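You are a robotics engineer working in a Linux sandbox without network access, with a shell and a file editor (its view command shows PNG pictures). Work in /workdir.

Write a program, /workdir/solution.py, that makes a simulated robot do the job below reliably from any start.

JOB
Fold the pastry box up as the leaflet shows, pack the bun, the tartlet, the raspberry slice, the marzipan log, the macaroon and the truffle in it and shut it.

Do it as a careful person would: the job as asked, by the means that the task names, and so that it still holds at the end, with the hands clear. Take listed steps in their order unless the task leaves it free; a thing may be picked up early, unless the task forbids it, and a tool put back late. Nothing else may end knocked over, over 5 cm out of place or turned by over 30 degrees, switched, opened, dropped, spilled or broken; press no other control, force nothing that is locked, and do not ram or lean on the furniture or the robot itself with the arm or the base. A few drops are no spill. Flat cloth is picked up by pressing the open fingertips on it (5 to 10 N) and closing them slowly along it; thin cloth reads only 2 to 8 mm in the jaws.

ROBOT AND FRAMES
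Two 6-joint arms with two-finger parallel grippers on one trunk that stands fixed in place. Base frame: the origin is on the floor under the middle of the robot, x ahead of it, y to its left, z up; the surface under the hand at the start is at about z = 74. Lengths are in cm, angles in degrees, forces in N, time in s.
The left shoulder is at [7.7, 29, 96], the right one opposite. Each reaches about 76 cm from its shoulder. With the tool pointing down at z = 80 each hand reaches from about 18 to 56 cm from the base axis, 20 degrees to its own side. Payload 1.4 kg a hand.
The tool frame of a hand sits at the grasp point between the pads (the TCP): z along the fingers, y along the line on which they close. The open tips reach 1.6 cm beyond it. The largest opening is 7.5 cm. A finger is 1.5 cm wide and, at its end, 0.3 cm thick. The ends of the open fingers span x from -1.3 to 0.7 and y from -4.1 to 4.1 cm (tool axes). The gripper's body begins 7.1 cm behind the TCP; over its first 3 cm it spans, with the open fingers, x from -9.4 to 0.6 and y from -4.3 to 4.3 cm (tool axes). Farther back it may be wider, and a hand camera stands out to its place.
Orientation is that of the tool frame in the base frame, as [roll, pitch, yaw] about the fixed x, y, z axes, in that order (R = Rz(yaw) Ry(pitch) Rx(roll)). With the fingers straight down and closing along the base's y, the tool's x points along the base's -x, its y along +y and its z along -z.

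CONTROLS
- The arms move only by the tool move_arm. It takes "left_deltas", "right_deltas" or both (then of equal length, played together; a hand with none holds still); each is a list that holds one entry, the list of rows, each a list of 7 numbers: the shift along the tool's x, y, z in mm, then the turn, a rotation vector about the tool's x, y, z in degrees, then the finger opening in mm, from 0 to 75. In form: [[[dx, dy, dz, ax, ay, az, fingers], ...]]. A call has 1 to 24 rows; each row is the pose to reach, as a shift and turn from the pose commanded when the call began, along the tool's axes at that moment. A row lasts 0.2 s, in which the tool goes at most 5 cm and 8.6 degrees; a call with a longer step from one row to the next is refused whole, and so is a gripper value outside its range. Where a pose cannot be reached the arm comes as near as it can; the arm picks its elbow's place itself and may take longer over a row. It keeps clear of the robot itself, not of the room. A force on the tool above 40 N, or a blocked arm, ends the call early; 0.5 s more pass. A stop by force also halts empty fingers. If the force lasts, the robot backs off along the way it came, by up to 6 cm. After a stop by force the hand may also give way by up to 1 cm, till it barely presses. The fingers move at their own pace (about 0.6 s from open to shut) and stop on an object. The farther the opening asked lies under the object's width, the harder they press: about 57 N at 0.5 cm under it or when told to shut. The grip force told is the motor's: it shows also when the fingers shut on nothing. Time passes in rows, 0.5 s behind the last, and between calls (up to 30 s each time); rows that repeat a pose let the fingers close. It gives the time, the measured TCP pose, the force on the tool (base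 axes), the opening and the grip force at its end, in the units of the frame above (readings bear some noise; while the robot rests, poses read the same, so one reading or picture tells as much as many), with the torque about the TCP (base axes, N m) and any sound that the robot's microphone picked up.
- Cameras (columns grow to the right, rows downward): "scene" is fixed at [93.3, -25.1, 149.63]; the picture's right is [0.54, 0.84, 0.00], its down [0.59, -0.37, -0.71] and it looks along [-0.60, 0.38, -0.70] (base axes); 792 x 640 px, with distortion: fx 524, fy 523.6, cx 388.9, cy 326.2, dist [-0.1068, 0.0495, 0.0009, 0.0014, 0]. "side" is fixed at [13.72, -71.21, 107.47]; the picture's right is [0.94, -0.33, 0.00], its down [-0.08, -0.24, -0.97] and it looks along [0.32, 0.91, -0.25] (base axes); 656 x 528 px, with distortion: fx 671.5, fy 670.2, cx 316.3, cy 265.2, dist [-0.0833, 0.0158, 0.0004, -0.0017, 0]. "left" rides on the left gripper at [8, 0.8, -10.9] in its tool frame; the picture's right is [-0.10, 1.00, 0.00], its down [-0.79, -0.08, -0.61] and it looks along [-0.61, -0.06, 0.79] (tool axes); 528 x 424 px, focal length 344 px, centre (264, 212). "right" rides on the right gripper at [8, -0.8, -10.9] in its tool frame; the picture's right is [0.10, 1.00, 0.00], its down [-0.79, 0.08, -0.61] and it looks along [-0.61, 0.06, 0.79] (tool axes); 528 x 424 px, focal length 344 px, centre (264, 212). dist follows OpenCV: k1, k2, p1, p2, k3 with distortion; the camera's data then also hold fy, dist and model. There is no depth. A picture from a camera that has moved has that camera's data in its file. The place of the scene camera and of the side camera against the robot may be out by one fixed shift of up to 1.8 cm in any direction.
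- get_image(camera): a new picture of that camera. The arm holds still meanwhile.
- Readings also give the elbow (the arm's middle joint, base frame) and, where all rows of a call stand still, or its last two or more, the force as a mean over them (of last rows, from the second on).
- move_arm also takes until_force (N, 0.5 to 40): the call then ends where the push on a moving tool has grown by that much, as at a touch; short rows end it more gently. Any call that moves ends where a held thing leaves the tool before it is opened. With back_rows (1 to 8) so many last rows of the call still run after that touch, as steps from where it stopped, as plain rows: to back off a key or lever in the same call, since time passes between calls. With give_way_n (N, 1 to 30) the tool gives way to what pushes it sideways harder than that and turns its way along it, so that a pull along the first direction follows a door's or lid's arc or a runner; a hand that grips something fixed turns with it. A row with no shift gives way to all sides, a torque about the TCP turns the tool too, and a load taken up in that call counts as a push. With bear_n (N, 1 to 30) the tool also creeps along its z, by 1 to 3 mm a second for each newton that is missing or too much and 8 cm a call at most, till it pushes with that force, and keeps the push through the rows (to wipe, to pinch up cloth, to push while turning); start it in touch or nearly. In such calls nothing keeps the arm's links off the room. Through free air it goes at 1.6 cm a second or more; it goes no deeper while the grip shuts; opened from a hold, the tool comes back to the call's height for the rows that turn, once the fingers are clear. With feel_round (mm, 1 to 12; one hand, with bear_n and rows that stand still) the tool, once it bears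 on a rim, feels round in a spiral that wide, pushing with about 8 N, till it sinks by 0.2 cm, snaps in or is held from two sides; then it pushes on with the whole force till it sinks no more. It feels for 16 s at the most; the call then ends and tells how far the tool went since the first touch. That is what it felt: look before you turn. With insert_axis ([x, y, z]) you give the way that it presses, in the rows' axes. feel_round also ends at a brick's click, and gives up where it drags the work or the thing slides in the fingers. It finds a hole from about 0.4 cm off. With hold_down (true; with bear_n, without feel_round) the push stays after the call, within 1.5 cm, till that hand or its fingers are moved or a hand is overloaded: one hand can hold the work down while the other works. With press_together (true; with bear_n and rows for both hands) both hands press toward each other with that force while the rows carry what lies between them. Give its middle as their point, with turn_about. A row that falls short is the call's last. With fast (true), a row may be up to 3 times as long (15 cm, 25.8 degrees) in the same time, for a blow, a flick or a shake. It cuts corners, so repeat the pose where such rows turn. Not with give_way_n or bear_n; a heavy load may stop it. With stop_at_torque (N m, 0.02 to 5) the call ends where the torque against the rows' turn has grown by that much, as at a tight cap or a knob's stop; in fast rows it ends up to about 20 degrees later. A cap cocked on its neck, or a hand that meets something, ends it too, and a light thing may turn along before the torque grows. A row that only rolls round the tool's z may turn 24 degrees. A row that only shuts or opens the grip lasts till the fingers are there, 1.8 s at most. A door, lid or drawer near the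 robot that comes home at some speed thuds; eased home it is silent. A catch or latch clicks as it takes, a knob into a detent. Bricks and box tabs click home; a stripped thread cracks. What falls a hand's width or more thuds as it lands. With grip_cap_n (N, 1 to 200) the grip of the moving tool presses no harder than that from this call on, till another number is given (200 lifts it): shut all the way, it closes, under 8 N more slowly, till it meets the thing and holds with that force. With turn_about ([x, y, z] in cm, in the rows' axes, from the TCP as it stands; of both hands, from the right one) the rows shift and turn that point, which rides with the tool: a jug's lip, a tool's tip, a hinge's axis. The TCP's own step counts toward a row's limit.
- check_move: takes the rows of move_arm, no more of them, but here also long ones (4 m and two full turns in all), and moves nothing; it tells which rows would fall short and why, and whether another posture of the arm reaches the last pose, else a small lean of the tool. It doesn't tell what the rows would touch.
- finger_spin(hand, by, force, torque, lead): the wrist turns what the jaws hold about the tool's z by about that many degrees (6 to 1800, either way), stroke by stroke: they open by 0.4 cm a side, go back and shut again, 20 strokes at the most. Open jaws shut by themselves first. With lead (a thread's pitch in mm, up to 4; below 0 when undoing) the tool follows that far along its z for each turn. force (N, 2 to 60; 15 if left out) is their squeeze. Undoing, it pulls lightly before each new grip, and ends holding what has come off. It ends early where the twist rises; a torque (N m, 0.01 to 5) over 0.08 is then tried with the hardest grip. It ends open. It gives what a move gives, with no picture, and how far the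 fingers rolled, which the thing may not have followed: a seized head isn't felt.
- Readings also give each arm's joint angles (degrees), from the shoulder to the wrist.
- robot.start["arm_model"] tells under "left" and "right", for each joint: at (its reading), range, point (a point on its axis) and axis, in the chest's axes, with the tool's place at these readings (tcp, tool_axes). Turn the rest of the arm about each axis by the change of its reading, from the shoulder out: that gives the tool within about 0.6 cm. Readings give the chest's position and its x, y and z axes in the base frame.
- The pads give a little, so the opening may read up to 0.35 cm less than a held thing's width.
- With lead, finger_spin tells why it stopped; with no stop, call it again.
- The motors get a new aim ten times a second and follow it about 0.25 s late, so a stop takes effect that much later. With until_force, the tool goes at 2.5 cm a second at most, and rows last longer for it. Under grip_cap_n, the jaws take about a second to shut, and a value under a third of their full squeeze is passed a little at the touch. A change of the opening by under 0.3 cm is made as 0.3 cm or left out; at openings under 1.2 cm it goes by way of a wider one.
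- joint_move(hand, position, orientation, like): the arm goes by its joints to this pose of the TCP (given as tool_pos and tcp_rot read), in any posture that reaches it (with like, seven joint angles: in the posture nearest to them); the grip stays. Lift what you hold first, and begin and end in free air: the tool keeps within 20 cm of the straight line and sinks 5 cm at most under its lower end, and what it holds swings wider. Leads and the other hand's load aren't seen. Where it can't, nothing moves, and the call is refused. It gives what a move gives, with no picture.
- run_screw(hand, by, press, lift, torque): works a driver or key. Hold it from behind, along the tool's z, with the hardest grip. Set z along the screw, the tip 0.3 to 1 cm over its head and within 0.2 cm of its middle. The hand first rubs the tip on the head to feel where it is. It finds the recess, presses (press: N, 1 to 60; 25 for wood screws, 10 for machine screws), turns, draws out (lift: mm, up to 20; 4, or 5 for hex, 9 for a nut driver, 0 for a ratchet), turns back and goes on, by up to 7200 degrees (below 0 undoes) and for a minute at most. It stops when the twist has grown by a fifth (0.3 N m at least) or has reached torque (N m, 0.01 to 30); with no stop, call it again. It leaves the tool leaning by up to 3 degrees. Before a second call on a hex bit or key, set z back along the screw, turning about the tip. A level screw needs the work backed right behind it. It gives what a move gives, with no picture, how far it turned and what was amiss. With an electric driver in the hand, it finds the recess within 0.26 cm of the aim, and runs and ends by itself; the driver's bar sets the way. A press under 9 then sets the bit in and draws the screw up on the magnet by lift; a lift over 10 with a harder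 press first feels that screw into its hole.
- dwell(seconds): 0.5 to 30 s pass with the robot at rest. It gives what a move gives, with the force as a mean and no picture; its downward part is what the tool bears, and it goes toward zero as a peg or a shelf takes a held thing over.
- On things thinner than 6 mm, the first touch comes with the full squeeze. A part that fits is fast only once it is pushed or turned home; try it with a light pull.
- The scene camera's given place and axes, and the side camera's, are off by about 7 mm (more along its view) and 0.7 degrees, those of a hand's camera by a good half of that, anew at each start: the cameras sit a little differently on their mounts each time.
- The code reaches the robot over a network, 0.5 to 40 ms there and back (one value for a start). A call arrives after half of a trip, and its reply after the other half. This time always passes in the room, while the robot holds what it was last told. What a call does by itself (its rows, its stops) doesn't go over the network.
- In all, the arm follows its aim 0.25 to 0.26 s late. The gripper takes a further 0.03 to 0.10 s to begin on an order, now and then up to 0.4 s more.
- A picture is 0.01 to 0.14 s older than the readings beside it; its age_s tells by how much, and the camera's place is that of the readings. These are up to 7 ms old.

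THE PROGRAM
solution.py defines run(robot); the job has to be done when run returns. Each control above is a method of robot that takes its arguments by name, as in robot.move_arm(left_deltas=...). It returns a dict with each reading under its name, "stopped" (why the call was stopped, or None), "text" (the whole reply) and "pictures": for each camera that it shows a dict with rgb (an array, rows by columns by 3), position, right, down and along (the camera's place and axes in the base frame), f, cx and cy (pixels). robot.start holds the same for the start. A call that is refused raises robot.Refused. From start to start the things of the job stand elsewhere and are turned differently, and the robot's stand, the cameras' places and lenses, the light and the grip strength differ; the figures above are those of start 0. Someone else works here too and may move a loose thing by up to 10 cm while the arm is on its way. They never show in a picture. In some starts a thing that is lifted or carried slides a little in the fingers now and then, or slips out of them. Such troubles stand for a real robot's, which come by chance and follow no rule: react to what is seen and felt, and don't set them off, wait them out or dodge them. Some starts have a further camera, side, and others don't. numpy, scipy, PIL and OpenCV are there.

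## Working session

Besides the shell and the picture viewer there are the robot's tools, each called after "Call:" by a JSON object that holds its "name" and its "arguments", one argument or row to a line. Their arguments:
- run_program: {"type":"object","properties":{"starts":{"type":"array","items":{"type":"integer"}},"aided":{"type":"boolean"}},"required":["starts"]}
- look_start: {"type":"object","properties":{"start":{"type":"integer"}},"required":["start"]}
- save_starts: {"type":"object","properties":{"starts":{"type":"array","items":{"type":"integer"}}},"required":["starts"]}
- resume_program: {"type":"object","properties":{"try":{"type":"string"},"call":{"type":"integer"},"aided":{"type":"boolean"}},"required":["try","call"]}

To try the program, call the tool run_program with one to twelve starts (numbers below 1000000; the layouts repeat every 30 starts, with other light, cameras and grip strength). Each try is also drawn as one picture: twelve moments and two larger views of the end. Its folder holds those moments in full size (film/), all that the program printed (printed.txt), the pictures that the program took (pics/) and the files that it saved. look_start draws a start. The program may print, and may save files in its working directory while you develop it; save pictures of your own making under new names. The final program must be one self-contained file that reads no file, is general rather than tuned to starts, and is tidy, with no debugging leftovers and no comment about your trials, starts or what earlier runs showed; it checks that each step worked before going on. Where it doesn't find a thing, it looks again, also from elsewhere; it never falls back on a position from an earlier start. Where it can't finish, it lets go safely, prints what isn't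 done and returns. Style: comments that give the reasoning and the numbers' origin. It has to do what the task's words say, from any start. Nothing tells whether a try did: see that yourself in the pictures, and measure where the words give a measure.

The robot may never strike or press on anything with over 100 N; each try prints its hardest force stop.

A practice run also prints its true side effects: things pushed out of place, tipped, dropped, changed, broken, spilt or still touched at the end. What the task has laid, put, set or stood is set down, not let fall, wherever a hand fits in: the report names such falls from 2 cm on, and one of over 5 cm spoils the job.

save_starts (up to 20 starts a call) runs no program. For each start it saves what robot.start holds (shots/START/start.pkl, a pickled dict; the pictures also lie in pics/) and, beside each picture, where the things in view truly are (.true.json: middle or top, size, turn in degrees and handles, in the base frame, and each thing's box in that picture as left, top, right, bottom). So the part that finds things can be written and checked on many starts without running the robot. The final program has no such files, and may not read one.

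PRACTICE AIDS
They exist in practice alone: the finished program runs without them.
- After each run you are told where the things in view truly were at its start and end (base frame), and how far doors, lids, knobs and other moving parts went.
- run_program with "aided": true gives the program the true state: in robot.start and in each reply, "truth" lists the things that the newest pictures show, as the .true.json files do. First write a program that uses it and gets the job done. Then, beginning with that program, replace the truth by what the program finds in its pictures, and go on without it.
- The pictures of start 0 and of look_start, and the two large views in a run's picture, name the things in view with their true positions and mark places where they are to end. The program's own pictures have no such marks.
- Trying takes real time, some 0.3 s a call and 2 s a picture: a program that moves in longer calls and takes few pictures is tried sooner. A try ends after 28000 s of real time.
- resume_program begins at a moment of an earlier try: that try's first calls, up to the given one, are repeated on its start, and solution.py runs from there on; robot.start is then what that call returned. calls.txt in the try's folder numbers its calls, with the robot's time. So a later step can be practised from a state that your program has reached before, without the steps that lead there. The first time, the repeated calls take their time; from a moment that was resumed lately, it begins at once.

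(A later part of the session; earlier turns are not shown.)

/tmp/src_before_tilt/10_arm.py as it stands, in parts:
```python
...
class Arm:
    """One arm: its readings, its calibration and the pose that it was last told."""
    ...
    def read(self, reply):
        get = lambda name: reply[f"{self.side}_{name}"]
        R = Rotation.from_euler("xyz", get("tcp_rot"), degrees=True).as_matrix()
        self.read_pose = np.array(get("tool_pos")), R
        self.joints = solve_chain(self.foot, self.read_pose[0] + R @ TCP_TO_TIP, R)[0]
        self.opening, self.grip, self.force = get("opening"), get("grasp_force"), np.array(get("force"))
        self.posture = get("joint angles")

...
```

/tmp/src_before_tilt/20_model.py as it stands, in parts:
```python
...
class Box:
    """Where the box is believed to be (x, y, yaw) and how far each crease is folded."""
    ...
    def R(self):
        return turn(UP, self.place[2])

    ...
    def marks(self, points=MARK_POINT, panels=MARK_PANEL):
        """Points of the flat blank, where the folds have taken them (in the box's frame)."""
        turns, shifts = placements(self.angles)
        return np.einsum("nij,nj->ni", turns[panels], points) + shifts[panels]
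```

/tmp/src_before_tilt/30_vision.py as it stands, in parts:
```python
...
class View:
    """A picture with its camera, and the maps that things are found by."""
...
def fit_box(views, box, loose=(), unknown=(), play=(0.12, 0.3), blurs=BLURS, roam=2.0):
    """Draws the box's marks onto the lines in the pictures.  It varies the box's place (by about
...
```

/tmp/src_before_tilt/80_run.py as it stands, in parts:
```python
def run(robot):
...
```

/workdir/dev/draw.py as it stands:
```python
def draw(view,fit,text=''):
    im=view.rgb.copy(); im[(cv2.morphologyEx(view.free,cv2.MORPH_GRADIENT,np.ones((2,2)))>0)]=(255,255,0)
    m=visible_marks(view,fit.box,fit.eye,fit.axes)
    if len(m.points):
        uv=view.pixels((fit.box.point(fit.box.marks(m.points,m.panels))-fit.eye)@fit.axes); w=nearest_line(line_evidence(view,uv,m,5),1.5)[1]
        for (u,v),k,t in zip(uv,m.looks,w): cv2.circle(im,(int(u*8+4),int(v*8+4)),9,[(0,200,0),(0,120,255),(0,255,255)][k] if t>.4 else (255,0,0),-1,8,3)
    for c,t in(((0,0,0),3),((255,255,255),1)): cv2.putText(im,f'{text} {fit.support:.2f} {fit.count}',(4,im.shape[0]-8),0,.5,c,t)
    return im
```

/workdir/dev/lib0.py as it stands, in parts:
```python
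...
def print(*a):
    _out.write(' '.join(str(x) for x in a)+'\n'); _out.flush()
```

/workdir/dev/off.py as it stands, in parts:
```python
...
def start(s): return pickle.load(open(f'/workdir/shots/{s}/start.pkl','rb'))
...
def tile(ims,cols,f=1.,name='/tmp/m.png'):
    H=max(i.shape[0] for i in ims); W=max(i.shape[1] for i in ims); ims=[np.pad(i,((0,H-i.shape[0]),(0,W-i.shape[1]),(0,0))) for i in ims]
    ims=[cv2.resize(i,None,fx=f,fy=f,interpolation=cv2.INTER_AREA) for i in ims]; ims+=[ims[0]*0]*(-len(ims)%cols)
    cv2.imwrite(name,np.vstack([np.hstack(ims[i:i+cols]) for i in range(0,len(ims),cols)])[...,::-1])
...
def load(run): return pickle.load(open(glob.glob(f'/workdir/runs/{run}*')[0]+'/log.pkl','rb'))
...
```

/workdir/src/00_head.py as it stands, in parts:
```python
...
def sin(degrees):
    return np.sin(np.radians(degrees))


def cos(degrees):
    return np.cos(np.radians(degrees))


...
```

```bash
cd /workdir; cat dev/wrap.py dev/xlib.py dev/x3.py dev/t39.py
```

```text
# ================= dev only =================
import zlib, pickle, base64, time, traceback
np.set_printoptions(precision=2, suppress=True, linewidth=200)
_out=open('out.txt','w')
def say(*a):
    _out.write(' '.join(str(x) for x in a)+'\n'); _out.flush()
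SHORT={'front wall':'F','wall top':'T','inner wall':'I','back wall':'B','lid':'L','lid flap':'LF','right side':'rS','left side':'lS','right front ear':'rFE','left front ear':'lFE','right back ear':'rBE','left back ear':'lBE','right lid wing':'rW','left lid wing':'lW'}
class Logged:
    def __init__(s,robot,n0=0):
        s.r=robot; s.start=robot.start; s.Refused=robot.Refused; s.n=n0; s.log=[]; s.T={}; s.shown={}; s.job=None; s.marks={}; s.offset=np.zeros(3); s.verbose=True; s.sides=['left']; s.see(robot.start)
    def see(s,rep):
        t=rep.get('truth') or []
        for x in (t if isinstance(t,list) else t['things']): s.T[x['name']]=x
    def __getattr__(s,name):
        def call(**k):
            rep=getattr(s.r,name)(**k); s.n+=1; s.see(rep); j=s.job
            st=None if j is None or getattr(j,'box',None) is None else dict(place=j.box.place.copy(),angles=dict(j.box.angles),cal=[j.left.calibration.copy(),j.right.calibration.copy()],arms=[{k:getattr(a,k) for k in('calibration','aim','aim_opening','sure')} for a in(j.left,j.right)])
            s.log.append((s.n,name,k,dict(rep),st,dict(s.T)))
            if name=='move_arm': s.sides=[h for h in('left','right') if h+'_deltas' in k]
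            if name not in('get_image','check_move'):
                odd=[l for l in rep['text'].split('\n') if l and not l.startswith(('t:','left_','right_','chest','left joints allow','right joints allow','stops so far'))]
                if odd: say('   NOTE',s.n,' | '.join(odd)[:170])
                if s.verbose and j is not None and getattr(j,'box',None) is not None:
                    pass
                    for h in getattr(s,'sides',['left']):
                        arm=getattr(j,h); arm.read(rep); s.line(arm,rep)
            return rep
        return call
    def box(s):
        t=s.T['pastry box']; b=Box(np.r_[t['centre'][:2],t['yaw']]+s.offset)
        for n in NAMES[1:]: b.angles[n]=s.T.get('pastry box '+n,{}).get('now',0.)
        return b
    def line(s,arm,rep):
        b=s.box() if 'pastry box' in s.T else s.job.box; tip,R=arm.pose(); p=(tip-b.origin)@b.R; ch=[]
        if 'pastry box' in s.T:
            for n in NAMES[1:]:
                if abs(b.angles[n]-s.shown.get(n,0))>.7: ch.append(f'{SHORT[n]}={b.angles[n]:.{int(n in("wall top","inner wall") and b.angles[n]>65)}f}'); s.shown[n]=b.angles[n]
            t=s.T['pastry box']; pl=np.r_[b.place,t['tilt']]
            if np.abs(pl-s.shown.get('pl',0)).max()>.25: ch.append('@%.1f,%.1f,%.1f t%.0f'%tuple(pl)); s.shown['pl']=pl
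        z=b.R.T@R[:,2]; f=b.R.T@np.array(rep.get(arm.side+'_mean force',arm.force))
        say(f"{s.n} {arm.side[0]} {p[0]:.1f},{p[1]:.1f},{p[2]:.2f} z{np.degrees(np.arcsin(z[0])):.0f},{np.degrees(np.arcsin(z[1])):.0f} o{arm.opening:.2f} g{arm.grip:.0f} f{f[0]:.0f},{f[1]:.0f},{f[2]:.0f}",*ch)
    def mark(s,name):
        j=s.job; say('== MARK',name,s.n)
        s.marks[name]=(s.n,pickle.dumps(dict(T=s.T,offset=s.offset,arms=[{k:getattr(a,k) for k in('calibration','aim','aim_opening','sure')} for a in(j.left,j.right)],box=(j.box.place,j.box.angles),extra=dict(mount=j.mount,ground=zlib.compress(pickle.dumps(j.ground.__dict__)),pastries=getattr(j,'pastries',None) and {k:tuple(v) for k,v in j.pastries.items()}))))
def run(robot):
    r=Logged(robot,RESUME[0] if RESUME else 0); job=(Job if 'Job' in globals() else Body)(r); r.job=job
    if RESUME:
        d=pickle.loads(base64.b64decode(RESUME[1])); r.T={**d['T'],**r.T}; r.offset=d.get('offset',np.zeros(3))
        for a,x in zip((job.left,job.right),d['arms']): a.__dict__.update(x)
        job.box=Box(*d['box']); job.mount=d['extra']['mount']; job.ground=Ground.__new__(Ground); job.ground.__dict__.update(pickle.loads(zlib.decompress(d['extra']['ground'])))
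        r.marks['resumed']=(RESUME[0],base64.b64decode(RESUME[1]))
    try: main(job)
    except GiveUp as e: say('!! GiveUp',e)
    except Exception: say('!!'+traceback.format_exc()[-900:])
    finally: say('END',r.n,r.log[-1][3].get('t') if r.log else 0); pickle.dump(r.log,open('log.pkl','wb')); pickle.dump(r.marks,open('marks.pkl','wb'))
# tracing of the real program
def _trace(owner,name,after=None,before=None):
    f=owner[name] if isinstance(owner,dict) else getattr(owner,name)
    def g(*a,**k):
        if before: before(*a,**k)
        try: out=f(*a,**k)
        except Trouble as e:
            if before: say('>> Trouble in',name,str(e)[:110])
            raise
        if after: after(out,*a,**k)
        return out
    if isinstance(owner,dict): owner[name]=g
    else: setattr(owner,name,g)
def _short(a): return ' '.join((f'H{x.point[0]:.0f},{x.point[1]:.0f}f{x.flip}' if isinstance(x,Hinge) else f'{x:.0f}' if isinstance(x,float) else x.side if isinstance(x,Arm) else str(x)) for x in a)
for _n in('pinch_up','overfold','flatten','fold_ear','hold_down','scoop_hook','lift_front','raise_front','lock_front','lift_lid','raise_back','shut_lid'):
    _trace(globals(),_n,before=lambda job,*a,_n=_n,**k: say('>>',job.robot.n,_n,_short(a)))
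def _looked(out,job,*g):
    r=job.robot; names=[n for x in g for n in x[-1]]; f=job.last
    if 'pastry box' not in r.T: return say('>>',r.n,'look',job.box.place,*[f'{SHORT[n]}={job.box.angles[n]:.0f}' for n in names],f's{f.support:.2f}')
    b=r.box(); e=job.box.place-b.place; e[2]=wrap(e[2])
    say('>>',r.n,'look @%.1f,%.1f,%.0f err %.1f,%.1f,%.1f'%(*job.box.place,*e),*[f'{SHORT[n]}={job.box.angles[n]:.0f}/{b.angles[n]:.0f}' for n in NAMES[1:] if n in names or abs(job.box.angles[n]-b.angles[n])>6],f's{f.support:.2f}')
    if 'wall top' in names and len(names)==1: b.angles['wall top']+=b.angles['inner wall']
    if TRUE_ANGLES: job.box.angles.update({n:b.angles[n] for n in names})
_trace(Job,'look',after=_looked)
_trace(Job,'slide',before=lambda job,h,a,path: say('>>',job.robot.n,'slide',_short([h]),path[-1].round(0),len(path)))
_trace(globals(),'plan_slide',after=lambda out,*a: say('>> plan %.2f'%out[0]))
_trace(globals(),'comfort',after=lambda out,g,b,p,n: len(p)==1 and out[0][0]<.55 and say('>> comfort %.2f'%out[0][0]))
_trace(Job,'calibrate',after=lambda out,job,arm,d: say('>>',job.robot.n,'cal',arm.side,out,arm.calibration[:9].round(1)))
_trace(globals(),'solve_calibration',after=lambda out,arm,s,*a: say('>> mis',out[2].round(1)))
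_trace(Job,'approach',before=lambda *a: None)
def _bear(out,job):
    r=job.robot
    if 'pastry box' in r.T: r.offset=job.box.place-r.box().place; r.offset[2]=wrap(r.offset[2])
    say('>> bearings',job.box.place,r.offset,'edge',job.ground.edge)
_trace(Job,'get_bearings',after=_bear)
def _true(job,n):
    t=job.robot.T.get(n); return None if t is None else np.r_[t['centre'][:2]+job.robot.offset[:2],t['foot_top_z'][0],t['yaw']]
def _perr(job,n,p):
    t=_true(job,n)
    if t is None or p is None: return ''
    e=p-t; e[3]=wrap(2*e[3])/2*(n in LONG); k=job.robot.T[n]['tilt']
    return ('e%.1f,%.1f'%tuple(e[:2]) if abs(e[:2]).max()>.65 else '')+(' z%.1f'%e[2] if abs(e[2])>.25 else '')+(' a%.0f'%e[3] if abs(e[3])>10 else '')+(' tilt%d'%k if k>5 else '')
_trace(Job,'locate',after=lambda out,job,n,**k: say('>> P',job.robot.n,n[:3],'?' if out is None else ('in ' if job.box.holds(out[:3]) else '')+_perr(job,n,out)))
_trace(globals(),'choose_grip',after=lambda out,job,n,p: say('>> grip %.2f'%out[0],out[1] and np.round(out[1]),out[2]) or out[0]<.6 and say('>> P grip%.1f'%out[0]))
_trace(globals(),'pick_up',after=lambda out,job,n,w: say('>> P pick',_perr(job,n,out),'o%.1f'%job.right.opening),before=lambda *a:None)
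_trace(globals(),'carry',before=lambda *a:None)
_trace(globals(),'set_down',before=lambda *a:None)
_trace(Job,'box_has_stayed',after=lambda out,job: out or say('>> P BOX MOVED'))
TRUE_ANGLES=False
STAGES=dict(bearings=lambda j:j.get_bearings(),sides=lambda j:j.fold_sides(),rcal=lambda j:j.calibrate_right(),ears=lambda j:j.fold_ears(),hook=lambda j:j.crease_hook(),front=lambda j:j.fold_front(),
  wings=lambda j:[j.fold_flap(n,86) for n in('left lid wing','right lid wing')],flap=lambda j:j.fold_flap('lid flap',74),back=lambda j:j.fold_back(),pack=lambda j:[j.pack(n) for n in PASTRIES]+[j.pack_strays()],shut=lambda j:j.shut())
def stages(job,a,b):
    k=list(STAGES)
    for n in k[k.index(a):k.index(b)+1]: STAGES[n](job); job.robot.mark(n)
def main(job): stages(job,'bearings','shut')
# box_has_stayed replay: t39.py run...
exec(open('/workdir/dev/off.py').read())
for run_ in sys.argv[1:]:
    log=load(run_); S={e[0]:e[4] for e in log}; M=pickle.load(open(f'/workdir/runs/{run_}/marks.pkl','rb')); mount=pickle.loads(M['back'][1])['extra']['mount']; o=[]
    for n,c,v,t,arm in views(run_):
        if M['back'][0]<n<M['pack'][0] and c=='scene':
            v=View(v.picture,None,[],mount) if 0 else v
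            free=v.free; v.eye,v.axes=mount
            box=Box(S[n]['place'],S[n]['angles']); f=fit_box([v],box,play=(.01,.01)); o.append('%d s%.2f n%d %s'%(n,f.support,f.count,(f.box.place-box.place).round(1)))
    print(run_,'; '.join(o))
```

```bash
cd /workdir; time python dev/t39.py 081_start33 081_start38 081_start39 081_start41 081_start42 081_start43 081_start44 081_start48 081_start53 081_start54 081_start56
```

```text
081_start33 631 s0.93 n333 [-0.3  0.1  0.5]; 644 s0.92 n251 [-0.3  0.1  0.8]; 662 s0.92 n278 [-0.3  0.1  0.7]; 681 s0.93 n238 [-0.3  0.1  0.7]; 701 s0.89 n234 [-0.3  0.1  0.6]; 709 s0.92 n333 [-0.3  0.1  0.5]; 721 s0.95 n201 [-0.3  0.1  0.7]; 739 s0.92 n238 [0.2 0.1 1.1]
081_start38 676 s0.83 n29 [-0.5  0.2 -0.7]; 687 s0.91 n32 [-0.5  0.1 -1. ]; 705 s0.87 n31 [-0.5  0.1 -0.9]; 756 s0.83 n29 [-0.5  0.2 -0.9]; 800 s0.84 n31 [-0.6  0.1 -0.9]; 819 s0.90 n30 [-0.6  0.1 -0.9]; 837 s0.81 n32 [-0.3  0.2 -0.5]
081_start39 651 s0.89 n407 [-0.3  0.1 -0.2]; 674 s0.84 n328 [-0.2  0.2  0.1]; 691 s0.86 n349 [-0.2  0.1 -0.1]; 709 s0.86 n333 [-0.2  0.2 -0. ]; 729 s0.87 n302 [-0.2  0.1  0.1]; 747 s0.79 n307 [-0.2  0.2 -0. ]; 764 s0.88 n313 [-0.1  0.2  0.2]
081_start41 649 s0.91 n377 [-0.4  0.1  0.1]; 662 s0.89 n285 [-0.4  0.   0.1]; 680 s0.88 n301 [-0.4  0.1  0.1]; 700 s0.90 n251 [-0.4  0.1  0. ]; 719 s0.92 n264 [-0.4  0.1  0. ]; 735 s0.90 n201 [-0.3 -0.   0.3]; 752 s0.87 n233 [0.1 0.  1. ]
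081_start42 765 s0.80 n165 [-0.3  0.3  0.3]; 766 s0.83 n162 [-0.3  0.3  0.2]; 787 s0.87 n121 [-0.3  0.3  0.4]; 803 s0.85 n126 [-0.3  0.3  0.5]; 822 s0.85 n157 [-0.3  0.3  0.7]; 839 s0.86 n156 [-0.3  0.3  0.8]; 857 s0.86 n154 [-0.3  0.3  0.9]; 875 s0.89 n150 [-0.1  0.3  0.9]
081_start43 839 s0.94 n378 [-0.1  0.   0.9]; 867 s0.93 n297 [-0.1  0.   1.4]; 884 s0.89 n285 [-0.2 -0.   1.4]; 905 s0.89 n244 [-0.2 -0.   1.4]; 924 s0.94 n270 [-0.2  0.   1.4]; 943 s0.88 n238 [-0.2  0.   0.9]; 951 s0.90 n378 [-0.2  0.1  0.8]; 963 s0.88 n244 [-0.2 -0.1  1. ]
081_start44 694 s0.64 n125 [0.  0.5 0.8]; 706 s0.77 n73 [-0.6  0.1 -1.4]; 724 s0.72 n82 [-0.1  0.4  0.4]; 766 s0.73 n109 [-0.2  0.4  0. ]; 809 s0.67 n103 [-0.6  0.5 -0.8]; 852 s0.74 n116 [-0.5  0.4 -0.8]; 895 s0.65 n116 [-0.4  0.6 -0.5]
081_start48 658 s0.93 n380 [-0.  -0.1  0.2]; 670 s0.90 n296 [-0.  -0.2  0.3]; 689 s0.89 n289 [-0.  -0.2  0.4]; 708 s0.92 n260 [ 0.  -0.2  0.5]; 727 s0.89 n274 [-0.  -0.2  0.4]; 746 s0.82 n245 [ 0.  -0.2  0.1]; 763 s0.91 n218 [ 0.3 -0.2  0.8]
081_start53 787 s0.97 n176 [-0.3  0.1 -1.3]; 788 s0.97 n176 [-0.3  0.1 -1.3]; 803 s0.82 n160 [-0.3  0.1 -1.4]; 836 s0.82 n165 [-0.3  0.1 -1.3]; 855 s0.94 n175 [-0.3  0.1 -1.3]; 870 s0.92 n175 [-0.3  0.1 -1.3]; 888 s0.93 n174 [-0.3  0.1 -1.4]; 906 s0.95 n172 [-0.   0.1 -1.1]
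081_start54 708 s0.92 n191 [0.1 0.  0.2]; 709 s0.90 n191 [0.1 0.1 0.2]; 727 s0.91 n140 [0.1 0.1 0.2]; 744 s0.94 n159 [0.1 0.1 0.3]; 753 s0.85 n186 [0.1 0.  0.5]; 785 s0.87 n184 [0.1 0.1 0.5]; 802 s0.85 n184 [0.1 0.1 0.6]; 820 s0.85 n184 [0.1 0.  0.6]; 838 s0.89 n181 [0.4 0.1 0.9]
081_start56 683 s0.89 n404 [-0.2  0.1  0. ]; 695 s0.88 n173 [-0.3 -0.1 -0.3]; 712 s0.88 n135 [-0.3  0.2 -0.2]; 728 s0.81 n113 [-0.2  0.3 -0.1]; 736 s0.87 n404 [-0.2  0.1  0.3]; 749 s0.80 n142 [-0.3 -0.  -0.8]; 767 s0.84 n127 [0.1 0.4 1. ]; 775 s0.89 n404 [-0.2  0.1  0.4]; 788 s0.83 n167 [-0.1  0.4  0.8]
real	0m47.947s
user	0m42.447s
sys	0m2.700s
```

```bash
cd /workdir; cat src/30_vision.py; cat dev/off.py
```

```text
# ---------------------------------------------------------------------------------- seeing the box

OUTLINE, FAINT, BUSY = range(3)      # how a mark shows: card against table, a crease, card on card
BLURS = 7, 5, 3.5, 2.5, 2, 1.5, 1.5  # how far, in pixels, a mark feels for its line in each round of a fit
FAR_BLURS = (20, 20, 14, 14, 10, 10) + BLURS
Marks = namedtuple("Marks", "points panels normals looks scale")
# A fit holds the first camera with what is known of its pose, the standard errors of the place and
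# the loose creases, the marks found and sought on each panel, and the share found of all sought.
Fit = namedtuple("Fit", "box eye axes information doubt found support count")


def sample(image, pixels):
    pixels = pixels.astype(np.float32)
    return cv2.remap(image, pixels[..., 0], pixels[..., 1], cv2.INTER_LINEAR, borderValue=0)


class View:
    """A picture with its camera, and the maps that things are found by."""

    def __init__(self, picture, arm=None, others=(), mount=None):
        """`arm` carries the camera, `others` may be in its way, and `mount` is a fixed camera's true pose."""
        self.picture, self.rgb = picture, picture["rgb"]
        if arm:
            (self.eye, self.axes), self.joints, self.tip = arm.camera(), arm.joints, arm.pose()[0]
        else:
            u, _, vt = np.linalg.svd(np.array([picture[k] for k in ("right", "down", "along")], float).T)
            self.eye, self.axes = mount or (np.array(picture["position"], float), u @ vt)    # the given axes are rounded
        self.free = self.clear_of_arms(arm, others)
        image = self.rgb.astype(np.float32) + 4
        smooth = cv2.GaussianBlur(image, (0, 0), 0.9)
        # The cameras deepen dark colours, each by its own amount; adding some grey evens that out.
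        red, green, blue = np.moveaxis(np.log(smooth + 26), -1, 0)
        self.colours = np.dstack([(red + green + blue) / 3, red - green, green - blue])
        # log(red / blue) ignores light and shade; card stands about 0.27 above the table in it.
        self.tan = np.log(smooth[..., 0] / smooth[..., 2])
        self.light = np.log(cv2.GaussianBlur(image.mean(2), (0, 0), 0.6))
        # The flutes in a cut edge show as dark dashes, which make the picture busy there.
        slopes = cv2.Sobel(self.light, -1, 1, 0) ** 2 + cv2.Sobel(self.light, -1, 0, 1) ** 2
        self.busy = np.sqrt(cv2.GaussianBlur(slopes, (0, 0), 1.3)) / 8

    def clear_of_arms(self, rider, others):
        """1 where no part of the robot is in the way.  A hand's body fills the last quarter of its own picture."""
        mask = np.zeros(self.rgb.shape[:2], np.uint8)
        parts = [part for arm in others for part in arm.parts()] + [grid((0, PLATFORM[0]), (-42, 42), (88, PLATFORM[1]))]
        if rider:
            mask[int(0.77 * len(mask)):] = 1
            parts += rider.parts()[:2]
        for part in parts:
            part = part[(part - self.eye) @ self.axes[:, 2] > 2]
            if len(part) > 2:
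                cv2.fillConvexPoly(mask, cv2.convexHull(np.int32(self.project(part))), 1)
        return 1 - cv2.dilate(mask, np.ones((17, 17), np.uint8)).astype(np.float32)

    def pixels(self, Q):
        """Pixels of points given in the camera's own axes."""
        depth, p = np.maximum(Q[..., 2], 1e-3), self.picture
        x, y = Q[..., 0] / depth, Q[..., 1] / depth
        if "dist" in p:
            k1, k2, p1, p2, k3 = p["dist"]
            r2 = np.minimum(x * x + y * y, 1.3)           # the polynomial holds only within the picture
            gain = 1 + r2 * (k1 + r2 * (k2 + r2 * k3))
            x, y = x * gain + 2 * p1 * x * y + p2 * (r2 + 2 * x * x), y * gain + p1 * (r2 + 2 * y * y) + 2 * p2 * x * y
        return np.stack([p["f"] * x + p["cx"] - 0.5, p.get("fy", p["f"]) * y + p["cy"] - 0.5], -1)

    def project(self, points):
        return self.pixels((points - self.eye) @ self.axes)


def flat_marks(box):
    return np.array([abs(box.angles[name]) < 12 for name in NAMES])[MARK_PANEL]


def outline_of(box, eye):
    """The marks, the way off each across the line of sight, and whether the mark is part of the outline:
    an edge or a folded crease, beside which a ray meets no panel (all in the box's frame)."""
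    turns, shifts = placements(box.angles)
    P, along = box.marks(), np.einsum("nij,nj->ni", turns[MARK_PANEL], MARK_ALONG)
    beside = np.cross(along, P - eye)
    beside *= (np.sign((beside * np.cross(along, turns[MARK_PANEL, :, 2])).sum(1)) / np.linalg.norm(beside, axis=1))[:, None]
    return P, beside, np.isinf(ray_hits(eye, P + 0.6 * beside, turns, shifts).min(0)) & ((MARK_KIND == CUT) | ~flat_marks(box))


def visible_marks(view, box, eye, axes, left_out=()):
    """The box's marks that this camera sees, and what each should look like from there."""
    eye, axes = (eye - box.origin) @ box.R, box.R.T @ axes
    turns, shifts = placements(box.angles)
    P, _, alone = outline_of(box, eye)
    along, normal = np.einsum("nij,nj->ni", turns[MARK_PANEL], MARK_ALONG), turns[MARK_PANEL, :, 2]
    project = lambda points: view.pixels((points - eye) @ axes)
    uv, distance = project(P), np.linalg.norm(P - eye, axis=1)
    scale = view.picture["f"] / distance                                   # pixels to the cm
    run = project(P + 0.1 * along) - uv
    length = np.linalg.norm(run, axis=1) + 1e-9
    normals = np.c_[run[:, 1], -run[:, 0]] / length[:, None]
    across = ((project(P + 0.1 * np.cross(along, normal)) - uv) * normals).sum(1)
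    normals *= np.where(across < 0, -1, 1)[:, None]
    facing = np.sign(((eye - P) * normal).sum(1))

    hits = ray_hits(eye, P + normal * (facing * HALF_CARD)[:, None], turns, shifts)
    hits[MARK_PANEL, np.arange(len(P))] = np.inf
    seen = (hits.min(0) > 1 - 0.45 / distance) & (length > 0.03 * scale) & (sample(view.free, uv[None])[0] > 0.9)
    flat_crease = (MARK_KIND == CREASE) & flat_marks(box) & (facing > 0) & (abs(across) > 0.04 * scale)
    seen &= alone | np.isin(MARK_KIND, (CUT, SLOT)) | flat_crease
    seen &= ~np.isin(MARK_PANEL, left_out)

    looks = np.where(alone, OUTLINE, np.where(MARK_KIND == CREASE, FAINT, BUSY))
    outer_face = np.sign(((project(P + 0.1 * normal) - uv) * normals).sum(1))
    lift = HALF_CARD * np.where(looks == OUTLINE, outer_face, np.where(MARK_KIND == CUT, 0, facing))
    return Marks(*(a[seen] for a in (MARK_POINT + np.outer(lift, UP), MARK_PANEL, normals, looks, scale)))


def line_evidence(view, uv, marks, reach):
    """How much each pixel within reach along each mark's normal looks like that mark, 0 to 1."""
    pad = 9
    offsets = np.arange(-reach - pad, reach + pad + 1)
    line = uv[:, None] + offsets[None, :, None] * marks.normals[:, None]
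    sideways = (0.12 * marks.scale[:, None] * np.c_[-marks.normals[:, 1], marks.normals[:, 0]])[:, None]
    strip = lambda image: sum(sample(image, line + k * sideways) for k in range(-2, 3)) / 5
    at = lambda a, k: a[:, pad + k:a.shape[1] - pad + k]

    tan, busy, light = strip(view.tan), strip(view.busy), cv2.blur(strip(view.light), (3, 1))
    step = (at(tan, -2) + at(tan, -1) / 2 - at(tan, 1) / 2 - at(tan, 2)) / 1.5
    # The shadow under a raised flap is browner than the card.  It fades out slowly, which is no edge,
    # and against it the true edge shows as a drop in light.
    step -= np.maximum(np.minimum(at(tan, -7) - at(tan, -3), at(tan, 3) - at(tan, 7)), 0)
    step = np.maximum(step, (at(light, -3) - at(light, 0) - 0.25) * 0.3)
    width = np.clip(np.round(0.4 * marks.scale), 2, 7).astype(int)[:, None]      # half a crease's width
    columns = np.arange(pad, len(offsets) - pad)[None]
    dip = np.minimum(*(np.take_along_axis(light, columns + s * width, 1) for s in (1, -1))) - at(light, 0)
    dashes = at(busy, 0) - np.minimum(at(busy, -5), at(busy, 5)) / 2
    # Each is scaled by about half of what a true line gives; a dip over 0.2 is a slot, not a crease.
    strength = np.choose(marks.looks[:, None], [step / 0.15, np.where(dip < 0.2, dip / 0.06, 0), dashes / 0.045])
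    strength = (np.maximum(strength, 0) ** 2).astype(np.float32)
    peak = cv2.dilate(strength, np.ones((1, 7), np.uint8))
    free = cv2.erode(strip(view.free), np.ones((1, 7), np.uint8))
    return strength ** 2 / ((1 + peak) * (peak + 1e-6)) * (at(free, 0) > 0.95)


def nearest_line(evidence, blur):
    """The offset of the line within about `blur` pixels of each mark, and the trust in it."""
    offsets = np.arange(evidence.shape[1]) - evidence.shape[1] // 2
    weights = evidence * np.exp(-0.5 * (offsets / blur) ** 2)
    total = weights.sum(1)
    return (weights * offsets).sum(1) / (total + 1e-9), total / (total + 0.35 + 0.02 * blur)


def fit_box(views, box, loose=(), unknown=(), play=(0.12, 0.3), blurs=BLURS, roam=2.0):
    """Draws the box's marks onto the lines in the pictures.  It varies the box's place (by about
    `roam` cm), the loose creases and, by `play` (cm, degrees), each camera.  What hangs on an unknown
    crease is left out."""
    own = 3 + len(loose)
    spread = np.r_[[roam, roam, 3 * roam], [4 if name in ("wall top", "inner wall") else 15 for name in loose], np.tile(np.repeat(play, 3), len(views))]
    left_out = [NAMES.index(name) for name in carried_by(unknown)]

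    def varied(x, k):
        other = Box(box.place + x[:3], box.angles)
        other.angles.update({name: box.angles[name] + change for name, change in zip(loose, x[3:])})
        view, (shift, tilt) = views[k], x[own + 6 * k:][:6].reshape(2, 3)
        pivot, R = view.eye + 16 * view.axes[:, 2], turn(tilt, 1)             # about the fingertips
        return other, pivot + shift + R @ (view.eye - pivot), R @ view.axes

    def pixels(x, k, marks):
        other, eye, axes = varied(x, k)
        return views[k].pixels((other.point(other.marks(marks.points, marks.panels)) - eye) @ axes)

    x = np.zeros(len(spread))
    for blur in blurs:
        information, pull, found = np.zeros((len(x), len(x))), np.zeros(len(x)), np.zeros((len(NAMES), 2))
        for k, view in enumerate(views):
            marks = visible_marks(view, *varied(x, k), left_out)
            if not len(marks.points):
                continue
            uv, J = pixels(x, k, marks), np.zeros((len(marks.points), len(x)))
            offsets, trust = nearest_line(line_evidence(view, uv, marks, int(3 * blur) + 1), blur)
            for i in (*range(own), *range(own + 6 * k, own + 6 * k + 6)):
                J[:, i] = ((pixels(x + 0.01 * np.eye(len(x))[i], k, marks) - uv) * marks.normals).sum(1) / 0.01
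            weights = trust * np.array([1, 0.5, 0.4])[marks.looks] / (2 * blur ** 2)
            information, pull = information + J.T @ (J * weights[:, None]), pull + J.T @ (weights * offsets)
            np.add.at(found, marks.panels, np.c_[trust > 0.4, np.ones(len(trust))])
        x = x + np.linalg.solve(information + np.diag(spread ** -2), pull - x / spread ** 2)
    doubt = np.sqrt(np.diag(np.linalg.inv(information + np.diag(spread ** -2))))[:own]
    hit, count = found.sum(0)
    return Fit(*varied(x, 0), information[own:own + 6, own:own + 6], doubt, found, hit / max(count, 20), count)


def score_box(views, box, unknown, blur):
    """Marks that find their line count for a guess, and those that don't against it."""
    score = 0.0
    for view in views:
        marks = visible_marks(view, box, view.eye, view.axes, [NAMES.index(name) for name in carried_by(unknown)])
        if len(marks.points):
            uv = view.project(box.point(box.marks(marks.points, marks.panels)))
            trust = nearest_line(line_evidence(view, uv, marks, int(3 * blur)), blur)[1]
            score += ((trust - 0.35) * np.array([1, 0.4, 0.7])[marks.looks]).sum()
    return score


def search_box(view, box, span, swing, pitch, keep=3, unknown=()):
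    """The likeliest places within span (cm) and swing (degrees), on a grid of that pitch: those where
    card colour lies inside the box's outline and table colour outside it."""
    eye = (view.eye - box.origin) @ box.R if swing < 90 else 100 * UP
    P, beside, alone = outline_of(box, eye)
    chosen = alone & ~np.isin(MARK_PANEL, [NAMES.index(name) for name in carried_by(unknown)])
    chosen = np.flatnonzero(chosen)[::max(1, int(1.5 * pitch))]
    if not len(chosen):
        return [box.place]
    P, out = P[chosen], beside[chosen] * 0.9 * pitch
    shifts = grid(*[np.arange(-span, span + 0.01, pitch)] * 2, [0.0]).astype(np.float32)
    yaws, scores = box.place[2] + np.arange(-swing, swing + 0.01, 3 * pitch), []
    for yaw in yaws:
        inner, outer = (view.project((box.origin + (P + s * out) @ turn(UP, yaw).T).astype(np.float32) + shifts[:, None])
                        for s in (-1, 1))
        step = sample(view.tan, inner) - sample(view.tan, outer)
        shade = sample(view.light, inner) - sample(view.light, outer)
        like = np.exp(-((step - 0.28) / 0.14) ** 2) * (shade > -0.9) * (shade < 0.25)
        scores.append(((like - 0.25) * sample(view.free, inner) * sample(view.free, outer)).sum(1))
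    scores, places = np.array(scores), []
    for _ in range(keep):
        i, k = np.unravel_index(scores.argmax(), scores.shape)
        places.append([*(box.place[:2] + shifts[k, :2]), yaws[i]])
        scores[np.ix_(abs(wrap(yaws - yaws[i])) < 8 * pitch, abs(shifts - shifts[k]).max(1) < 2.5 * pitch)] = -np.inf
    return places


def merit(fit):
    return fit.count * (fit.support - 0.45)


def find_box(views, box, span, swing, pitch, unknown=(), **options):
    """The best fit from the likeliest places in each picture."""
    places = [place for view in views for place in search_box(view, box, span, swing, pitch, 4 - min(len(views), 2), unknown)]
    return max((fit_box(views, Box(place, box.angles), unknown=unknown, **options) for place in places), key=merit)


def best_guess(views, box, guesses, unknown):
    """The box with those crease angles that the pictures bear out best.  The three likeliest of the
    guesses, if they are unlike each other, are refined before they are compared."""
    names = [name for name in guesses[0] if all(name in guess for guess in guesses)]
    boxes = sorted((Box(box.place, {**box.angles, **guess}) for guess in guesses), key=lambda guess: -score_box(views, guess, unknown, 3))
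    likely = []
    for guess in boxes:
        if len(likely) < 3 and all(abs(guess.marks() - other.marks()).max() > 0.9 for other in likely):
            likely.append(guess)
    refined = [fit_box(views, guess, names, unknown, (0.01, 0.01), (4, 3, 2), 0.1).box for guess in likely]
    return max(refined, key=lambda guess: score_box(views, guess, unknown, 2))


def make_out(views, box, guesses):
    """Fits the box's place, and for each list of guesses the angles of the creases that all of them name."""
    groups = [[name for name in group[0] if all(name in guess for guess in group)] for group in guesses]
    creases = sum(groups, [])
    fit = fit_box(views, box, unknown=creases)
    if fit.support < 0.65:
        fit = max(fit, find_box(views, box, 6, 18, 0.7, creases), key=merit)
    box = fit.box
    if fit.support < 0.5:
        return fit
    for k, group in enumerate(guesses):
        box = best_guess(views, box, group, sum(groups[k + 1:], []))
    return fit_box(views, box, creases, blurs=(4, 3, 2, 1.5, 1.5), roam=0.5)


# offline: real modules + helpers
import sys,glob,json,pickle,time,os
exec(''.join(open(f).read() for f in sorted(glob.glob('/workdir/src/*.py'))))
np.set_printoptions(precision=2, suppress=True, linewidth=170)
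if os.path.exists('/tmp/m.png'): os.remove('/tmp/m.png')
def start(s): return pickle.load(open(f'/workdir/shots/{s}/start.pkl','rb'))
def truths(s):
    T={}
    for f in glob.glob(f'/workdir/shots/{s}/pics/*.true.json'):
        for t in json.load(open(f))['things']: T[t['name']]=t
    return T
def tile(ims,cols,f=1.,name='/tmp/m.png'):
    H=max(i.shape[0] for i in ims); W=max(i.shape[1] for i in ims); ims=[np.pad(i,((0,H-i.shape[0]),(0,W-i.shape[1]),(0,0))) for i in ims]
    ims=[cv2.resize(i,None,fx=f,fy=f,interpolation=cv2.INTER_AREA) for i in ims]; ims+=[ims[0]*0]*(-len(ims)%cols)
    cv2.imwrite(name,np.vstack([np.hstack(ims[i:i+cols]) for i in range(0,len(ims),cols)])[...,::-1])
exec(open('/workdir/dev/draw.py').read())
def load(run): return pickle.load(open(glob.glob(f'/workdir/runs/{run}*')[0]+'/log.pkl','rb'))
def tbox(T):
    t=T['pastry box']; b=Box((*t['centre'][:2],t['yaw']))
    for n in NAMES[1:]: b.angles[n]=T.get('pastry box '+n,{}).get('now',0.)
    return b
def views(run,cal=None):
    "yield n,camera,view,true box,arm"
    log=load(run); s=int(glob.glob(f'/workdir/runs/{run}*')[0].split('start')[-1])%30; st=start(s); A={h:Arm(h,st) for h in('left','right')}
    for n,name,k,rep,state,T in log:
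        if name=='get_image':
            c=k['camera']; arm=A.get(c)
            if arm: arm.calibration=(state['cal'] if cal is None else log[cal][4]['cal'])[c=='right']
            if n==log[0][0]: continue
            yield n,c,View(rep['pictures'][c],arm,[a for a in A.values() if a is not arm]),(tbox(T) if 'pastry box' in T else None),arm
        elif 'left_tool_pos' in rep:
            for a in A.values(): a.read(rep)
```

```bash
cd /workdir; cat > dev/t40.py <<'E'
# box_has_stayed replay incl. hand: t40.py run...
exec(open('/workdir/dev/off.py').read())
for run_ in sys.argv[1:]:
    log=load(run_); S={e[0]:e[4] for e in log}; M=pickle.load(open(f'/workdir/runs/{run_}/marks.pkl','rb')); mount=pickle.loads(M['back'][1])['extra']['mount']; o=[]; ims=[]
    L={e[0]:e for e in log}
    st=start(int(run_.split('start')[-1])%30); A={h:Arm(h,st) for h in('left','right')}
    for n,name,k,rep,state,T in log:
        if name=='get_image':
            c=k['camera']
            if M['back'][0]<n<M['pack'][0] and A['right'].opening>1 and A['right'].grip>1:
                for a,cal in zip(A.values(),state['cal']): a.calibration=cal
                arm=A.get(c); v=View(rep['pictures'][c],arm,[a for a in A.values() if a is not arm],mount)
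                box=Box(S[n]['place'],S[n]['angles']); f=fit_box([v],box,play=(.01,.01)); o.append('%d %s s%.2f n%d %s'%(n,c,f.support,f.count,(f.box.place-box.place).round(1)))
                if len(ims)<4: ims.append(draw(v,f.box) if 'draw' in globals() else v.rgb)
        elif 'left_tool_pos' in rep:
            for a in A.values(): a.read(rep)
    print(run_,'; '.join(o))
tile(ims,2)
E
cat dev/draw.py; python dev/t40.py 081_start38 081_start44
```

```text
def draw(view,fit,text=''):
    im=view.rgb.copy(); im[(cv2.morphologyEx(view.free,cv2.MORPH_GRADIENT,np.ones((2,2)))>0)]=(255,255,0)
    m=visible_marks(view,fit.box,fit.eye,fit.axes)
    if len(m.points):
        uv=view.pixels((fit.box.point(fit.box.marks(m.points,m.panels))-fit.eye)@fit.axes); w=nearest_line(line_evidence(view,uv,m,5),1.5)[1]
        for (u,v),k,t in zip(uv,m.looks,w): cv2.circle(im,(int(u*8+4),int(v*8+4)),9,[(0,200,0),(0,120,255),(0,255,255)][k] if t>.4 else (255,0,0),-1,8,3)
    for c,t in(((0,0,0),3),((255,255,255),1)): cv2.putText(im,f'{text} {fit.support:.2f} {fit.count}',(4,im.shape[0]-8),0,.5,c,t)
    return imTraceback (most recent call last):
  File "/workdir/dev/t40.py", line 14, in <module>
    if len(ims)<4: ims.append(draw(v,f.box) if 'draw' in globals() else v.rgb)
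                              ~~~~^^^^^^^^^
  File "<string>", line 3, in draw
AttributeError: 'Box' object has no attribute 'box'
```

```bash
cd /workdir; sed -i 's/draw(v,f.box) if .draw. in globals() else v.rgb/draw(v,f,str(n))/' dev/t40.py; python dev/t40.py 081_start38 081_start44
```

```text
081_start38 687 scene s0.85 n26 [-0.4  0.1 -0.4]; 688 right s0.78 n97 [-0.1  0.4  0.4]; 705 scene s0.81 n26 [-0.4  0.1 -0.4]; 706 right s0.59 n107 [-0.3  0.1  1.3]; 756 scene s0.77 n26 [-0.4  0.2 -0.5]; 757 right s0.59 n111 [-0.3  0.3 -1. ]; 800 scene s0.77 n26 [-0.4  0.1 -0.3]; 801 right s0.85 n96 [-0.2  0.5 -0.4]; 819 scene s0.81 n26 [-0.4  0.1 -0.3]; 820 right s0.79 n91 [-0.1  0.4 -0. ]; 837 scene s0.73 n26 [-0.2  0.2 -0.2]; 838 right s0.66 n106 [ 0.2 -0.  -0.1]
081_start44 706 scene s0.68 n98 [-0.3  0.2 -0.3]; 724 scene s0.67 n124 [1.5 1.  5.2]; 766 scene s0.72 n151 [1.3 0.9 4.2]; 809 scene s0.72 n139 [1.2 0.8 3.4]; 852 scene s0.76 n144 [1.2 0.7 3.4]; 895 scene s0.71 n145 [1.4 0.9 3.8]
```

View /tmp/m.png

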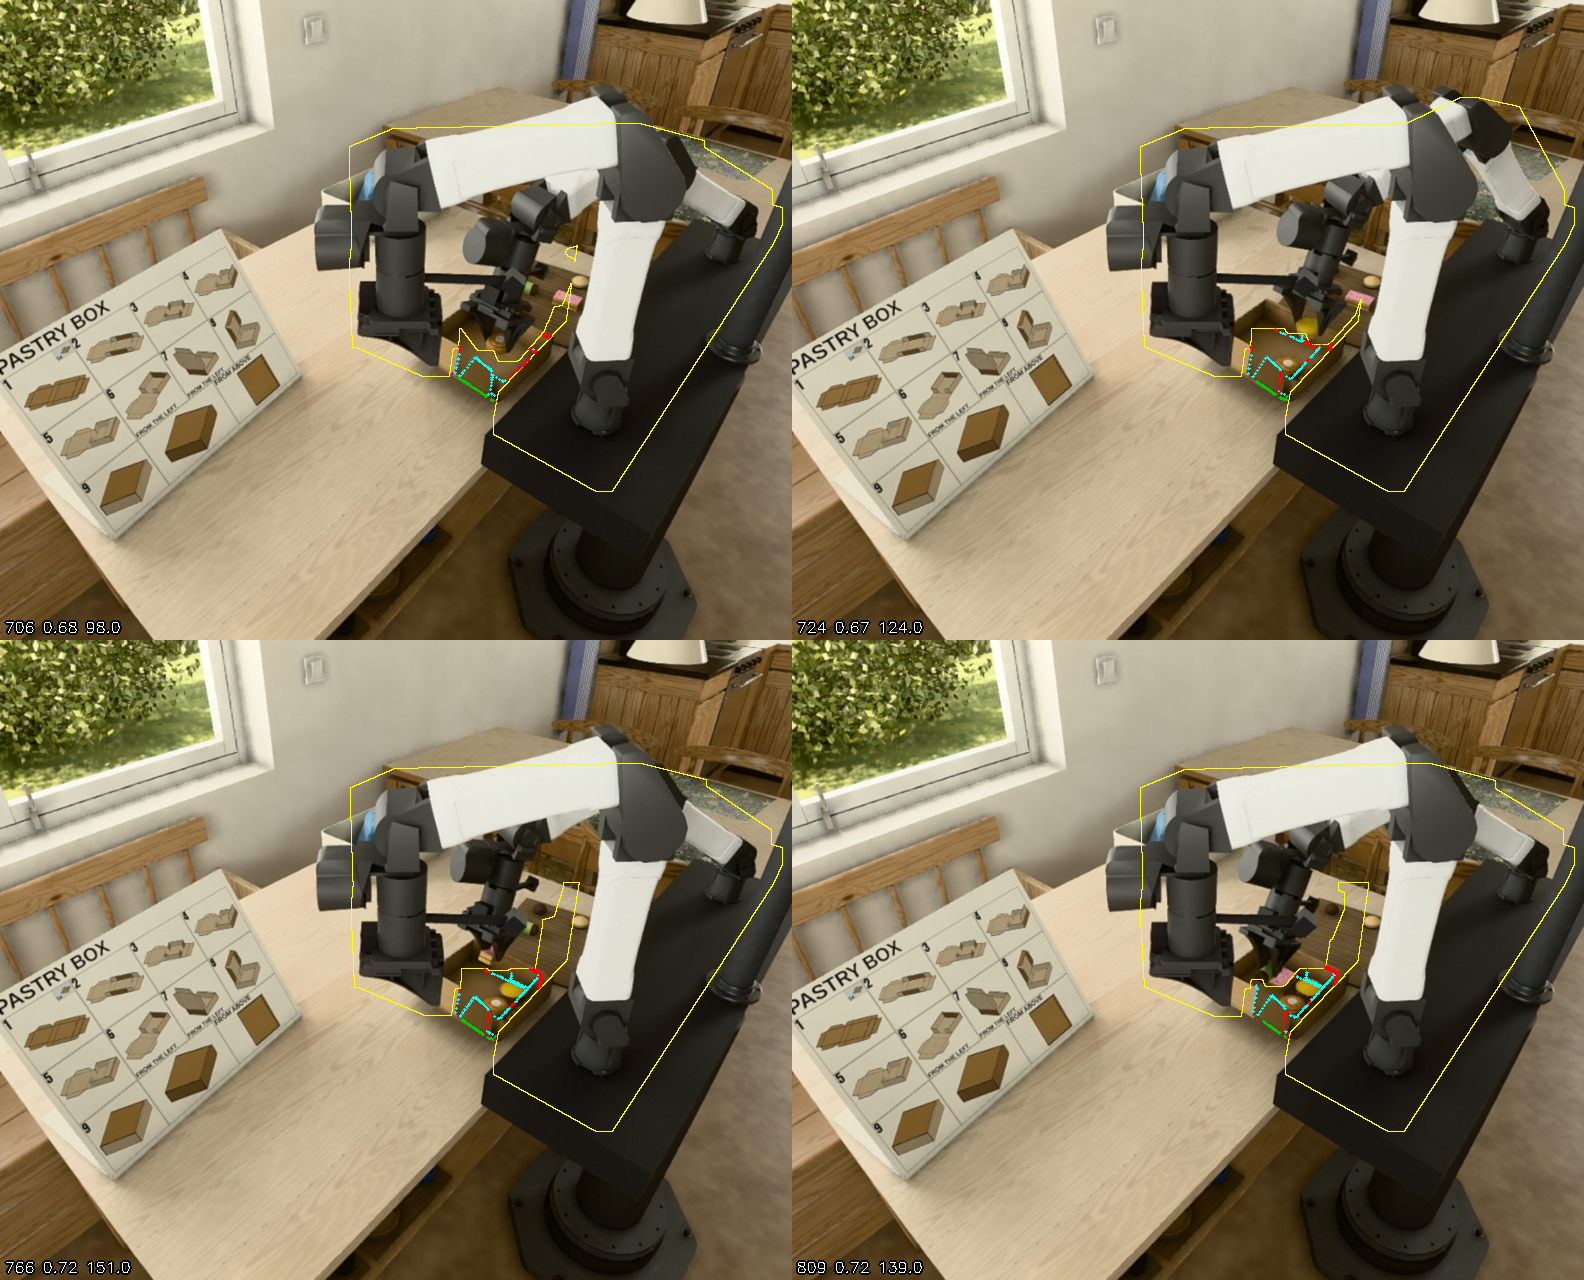

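```bash
cd /workdir; cat > dev/t41.py <<'E'
exec(open('/workdir/dev/off.py').read())
rng=np.random.default_rng(0)
for run_ in sys.argv[1:]:
    log=load(run_); S={e[0]:e[4] for e in log}; M=pickle.load(open(f'/workdir/runs/{run_}/marks.pkl','rb')); mount=pickle.loads(M['back'][1])['extra']['mount']; o=[]
    st=start(int(run_.split('start')[-1])%30); A={h:Arm(h,st) for h in('left','right')}; R={'scene':[],'right':[]}
    for n,name,k,rep,state,T in log:
        if name=='get_image':
            c=k['camera']
            if M['back'][0]<n<M['pack'][0] and A['right'].opening>1 and A['right'].grip>1 and c!='left':
                for a,cal in zip(A.values(),state['cal']): a.calibration=cal
                arm=A.get(c); v=View(rep['pictures'][c],arm,[a for a in A.values() if a is not arm],mount)
                row=[]
                for d in (0,1.5,1.5,2.5,2.5,4,4,7):
                    a=rng.uniform(0,360); box=Box(S[n]['place']+[d*cos(a),d*sin(a),0],S[n]['angles'])
                    f=fit_box([v],box,play=(.01,.01),blurs=(5,3.5,2.5,2,1.5),roam=.25); sh=np.linalg.norm((f.box.place-box.place)*[1,1,.1])
                    row.append((f.support,f.count,sh))
                R[c].append(row)
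        elif 'left_tool_pos' in rep:
            for a in A.values(): a.read(rep)
    for c in R:
        if R[c]:
            r=np.array(R[c]); ok=(r[...,0]>.6)&(r[...,2]<.9)
            print(run_,c,'n%d'%r[:,0,1].mean(),'true s',r[:,0,0],'sh',r[:,0,2],'| ok by shift',ok.sum(0),'/',len(r),'max s',r[:,1:,0].max(0))
E
time python dev/t41.py 081_start33 081_start38 081_start39 081_start41 081_start42 081_start43 081_start44 081_start48 081_start53 081_start54 081_start56
```

```text
081_start33 scene n232 true s [0.93 0.91 0.94 0.91 0.94 0.92] sh [0.26 0.28 0.26 0.28 0.27 0.21] | ok by shift [6 0 0 0 0 0 0 0] / 6 max s [0.96 0.96 0.84 0.62 0.48 0.52 0.43]
081_start38 scene n24 true s [0.79 0.79 0.8  0.8  0.8  0.8 ] sh [0.1  0.1  0.13 0.14 0.14 0.08] | ok by shift [6 1 1 0 0 0 0 0] / 6 max s [0.65 0.64 0.38 0.27 0.25 0.2  0.3 ]
081_start38 right n100 true s [0.79 0.61 0.62 0.84 0.81 0.66] sh [0.35 0.33 0.34 0.43 0.32 0.15] | ok by shift [6 1 1 0 0 0 0 0] / 6 max s [0.74 0.78 0.52 0.46 0.44 0.33 0.24]
081_start39 scene n324 true s [0.85 0.86 0.86 0.88 0.88 0.88] sh [0.24 0.25 0.25 0.23 0.24 0.23] | ok by shift [6 0 0 0 0 0 0 0] / 6 max s [0.9  0.88 0.55 0.6  0.52 0.56 0.37]
081_start41 scene n256 true s [0.89 0.88 0.9  0.92 0.9  0.88] sh [0.31 0.31 0.31 0.32 0.27 0.11] | ok by shift [6 0 0 0 0 1 0 0] / 6 max s [0.92 0.92 0.92 0.85 0.6  0.52 0.5 ]
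081_start42 scene n181 true s [0.8  0.8  0.74 0.77 0.75 0.72] sh [0.39 0.38 0.39 0.39 0.39 0.31] | ok by shift [6 2 2 1 1 2 1 0] / 6 max s [0.82 0.81 0.73 0.72 0.65 0.66 0.6 ]
081_start43 scene n245 true s [0.94 0.92 0.87 0.94 0.89 0.7 ] sh [0.15 0.2  0.2  0.2  0.11 0.09] | ok by shift [6 0 0 0 3 1 0 0] / 6 max s [0.94 0.9  0.69 0.68 0.62 0.54 0.39]
081_start44 scene n133 true s [0.66 0.69 0.66 0.6  0.64 0.64] sh [0.2  0.2  0.26 0.29 0.26 0.33] | ok by shift [6 3 5 0 1 0 0 0] / 6 max s [0.7  0.7  0.6  0.66 0.56 0.56 0.51]
081_start48 scene n254 true s [0.91 0.9  0.9  0.89 0.84 0.85] sh [0.15 0.16 0.16 0.16 0.16 0.37] | ok by shift [6 0 0 0 0 0 0 0] / 6 max s [0.9  0.93 0.85 0.82 0.44 0.58 0.51]
081_start53 scene n174 true s [0.85 0.88 0.92 0.91 0.91 0.94] sh [0.29 0.27 0.29 0.28 0.29 0.14] | ok by shift [6 1 0 0 0 0 0 0] / 6 max s [0.92 0.92 0.89 0.91 0.49 0.49 0.49]
081_start54 scene n161 true s [0.85 0.82 0.84 0.83 0.82 0.85] sh [0.12 0.15 0.1  0.09 0.1  0.37] | ok by shift [6 0 1 1 0 1 0 1] / 6 max s [0.9  0.83 0.75 0.57 0.65 0.58 0.66]
081_start56 scene n154 true s [0.89 0.88 0.79 0.77 0.82 0.84] sh [0.23 0.24 0.26 0.19 0.31 0.34] | ok by shift [6 1 3 1 0 0 1 0] / 6 max s [0.9  0.91 0.82 0.79 0.49 0.61 0.36]
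real	0m54.649s
user	0m51.068s
sys	0m0.994s
```

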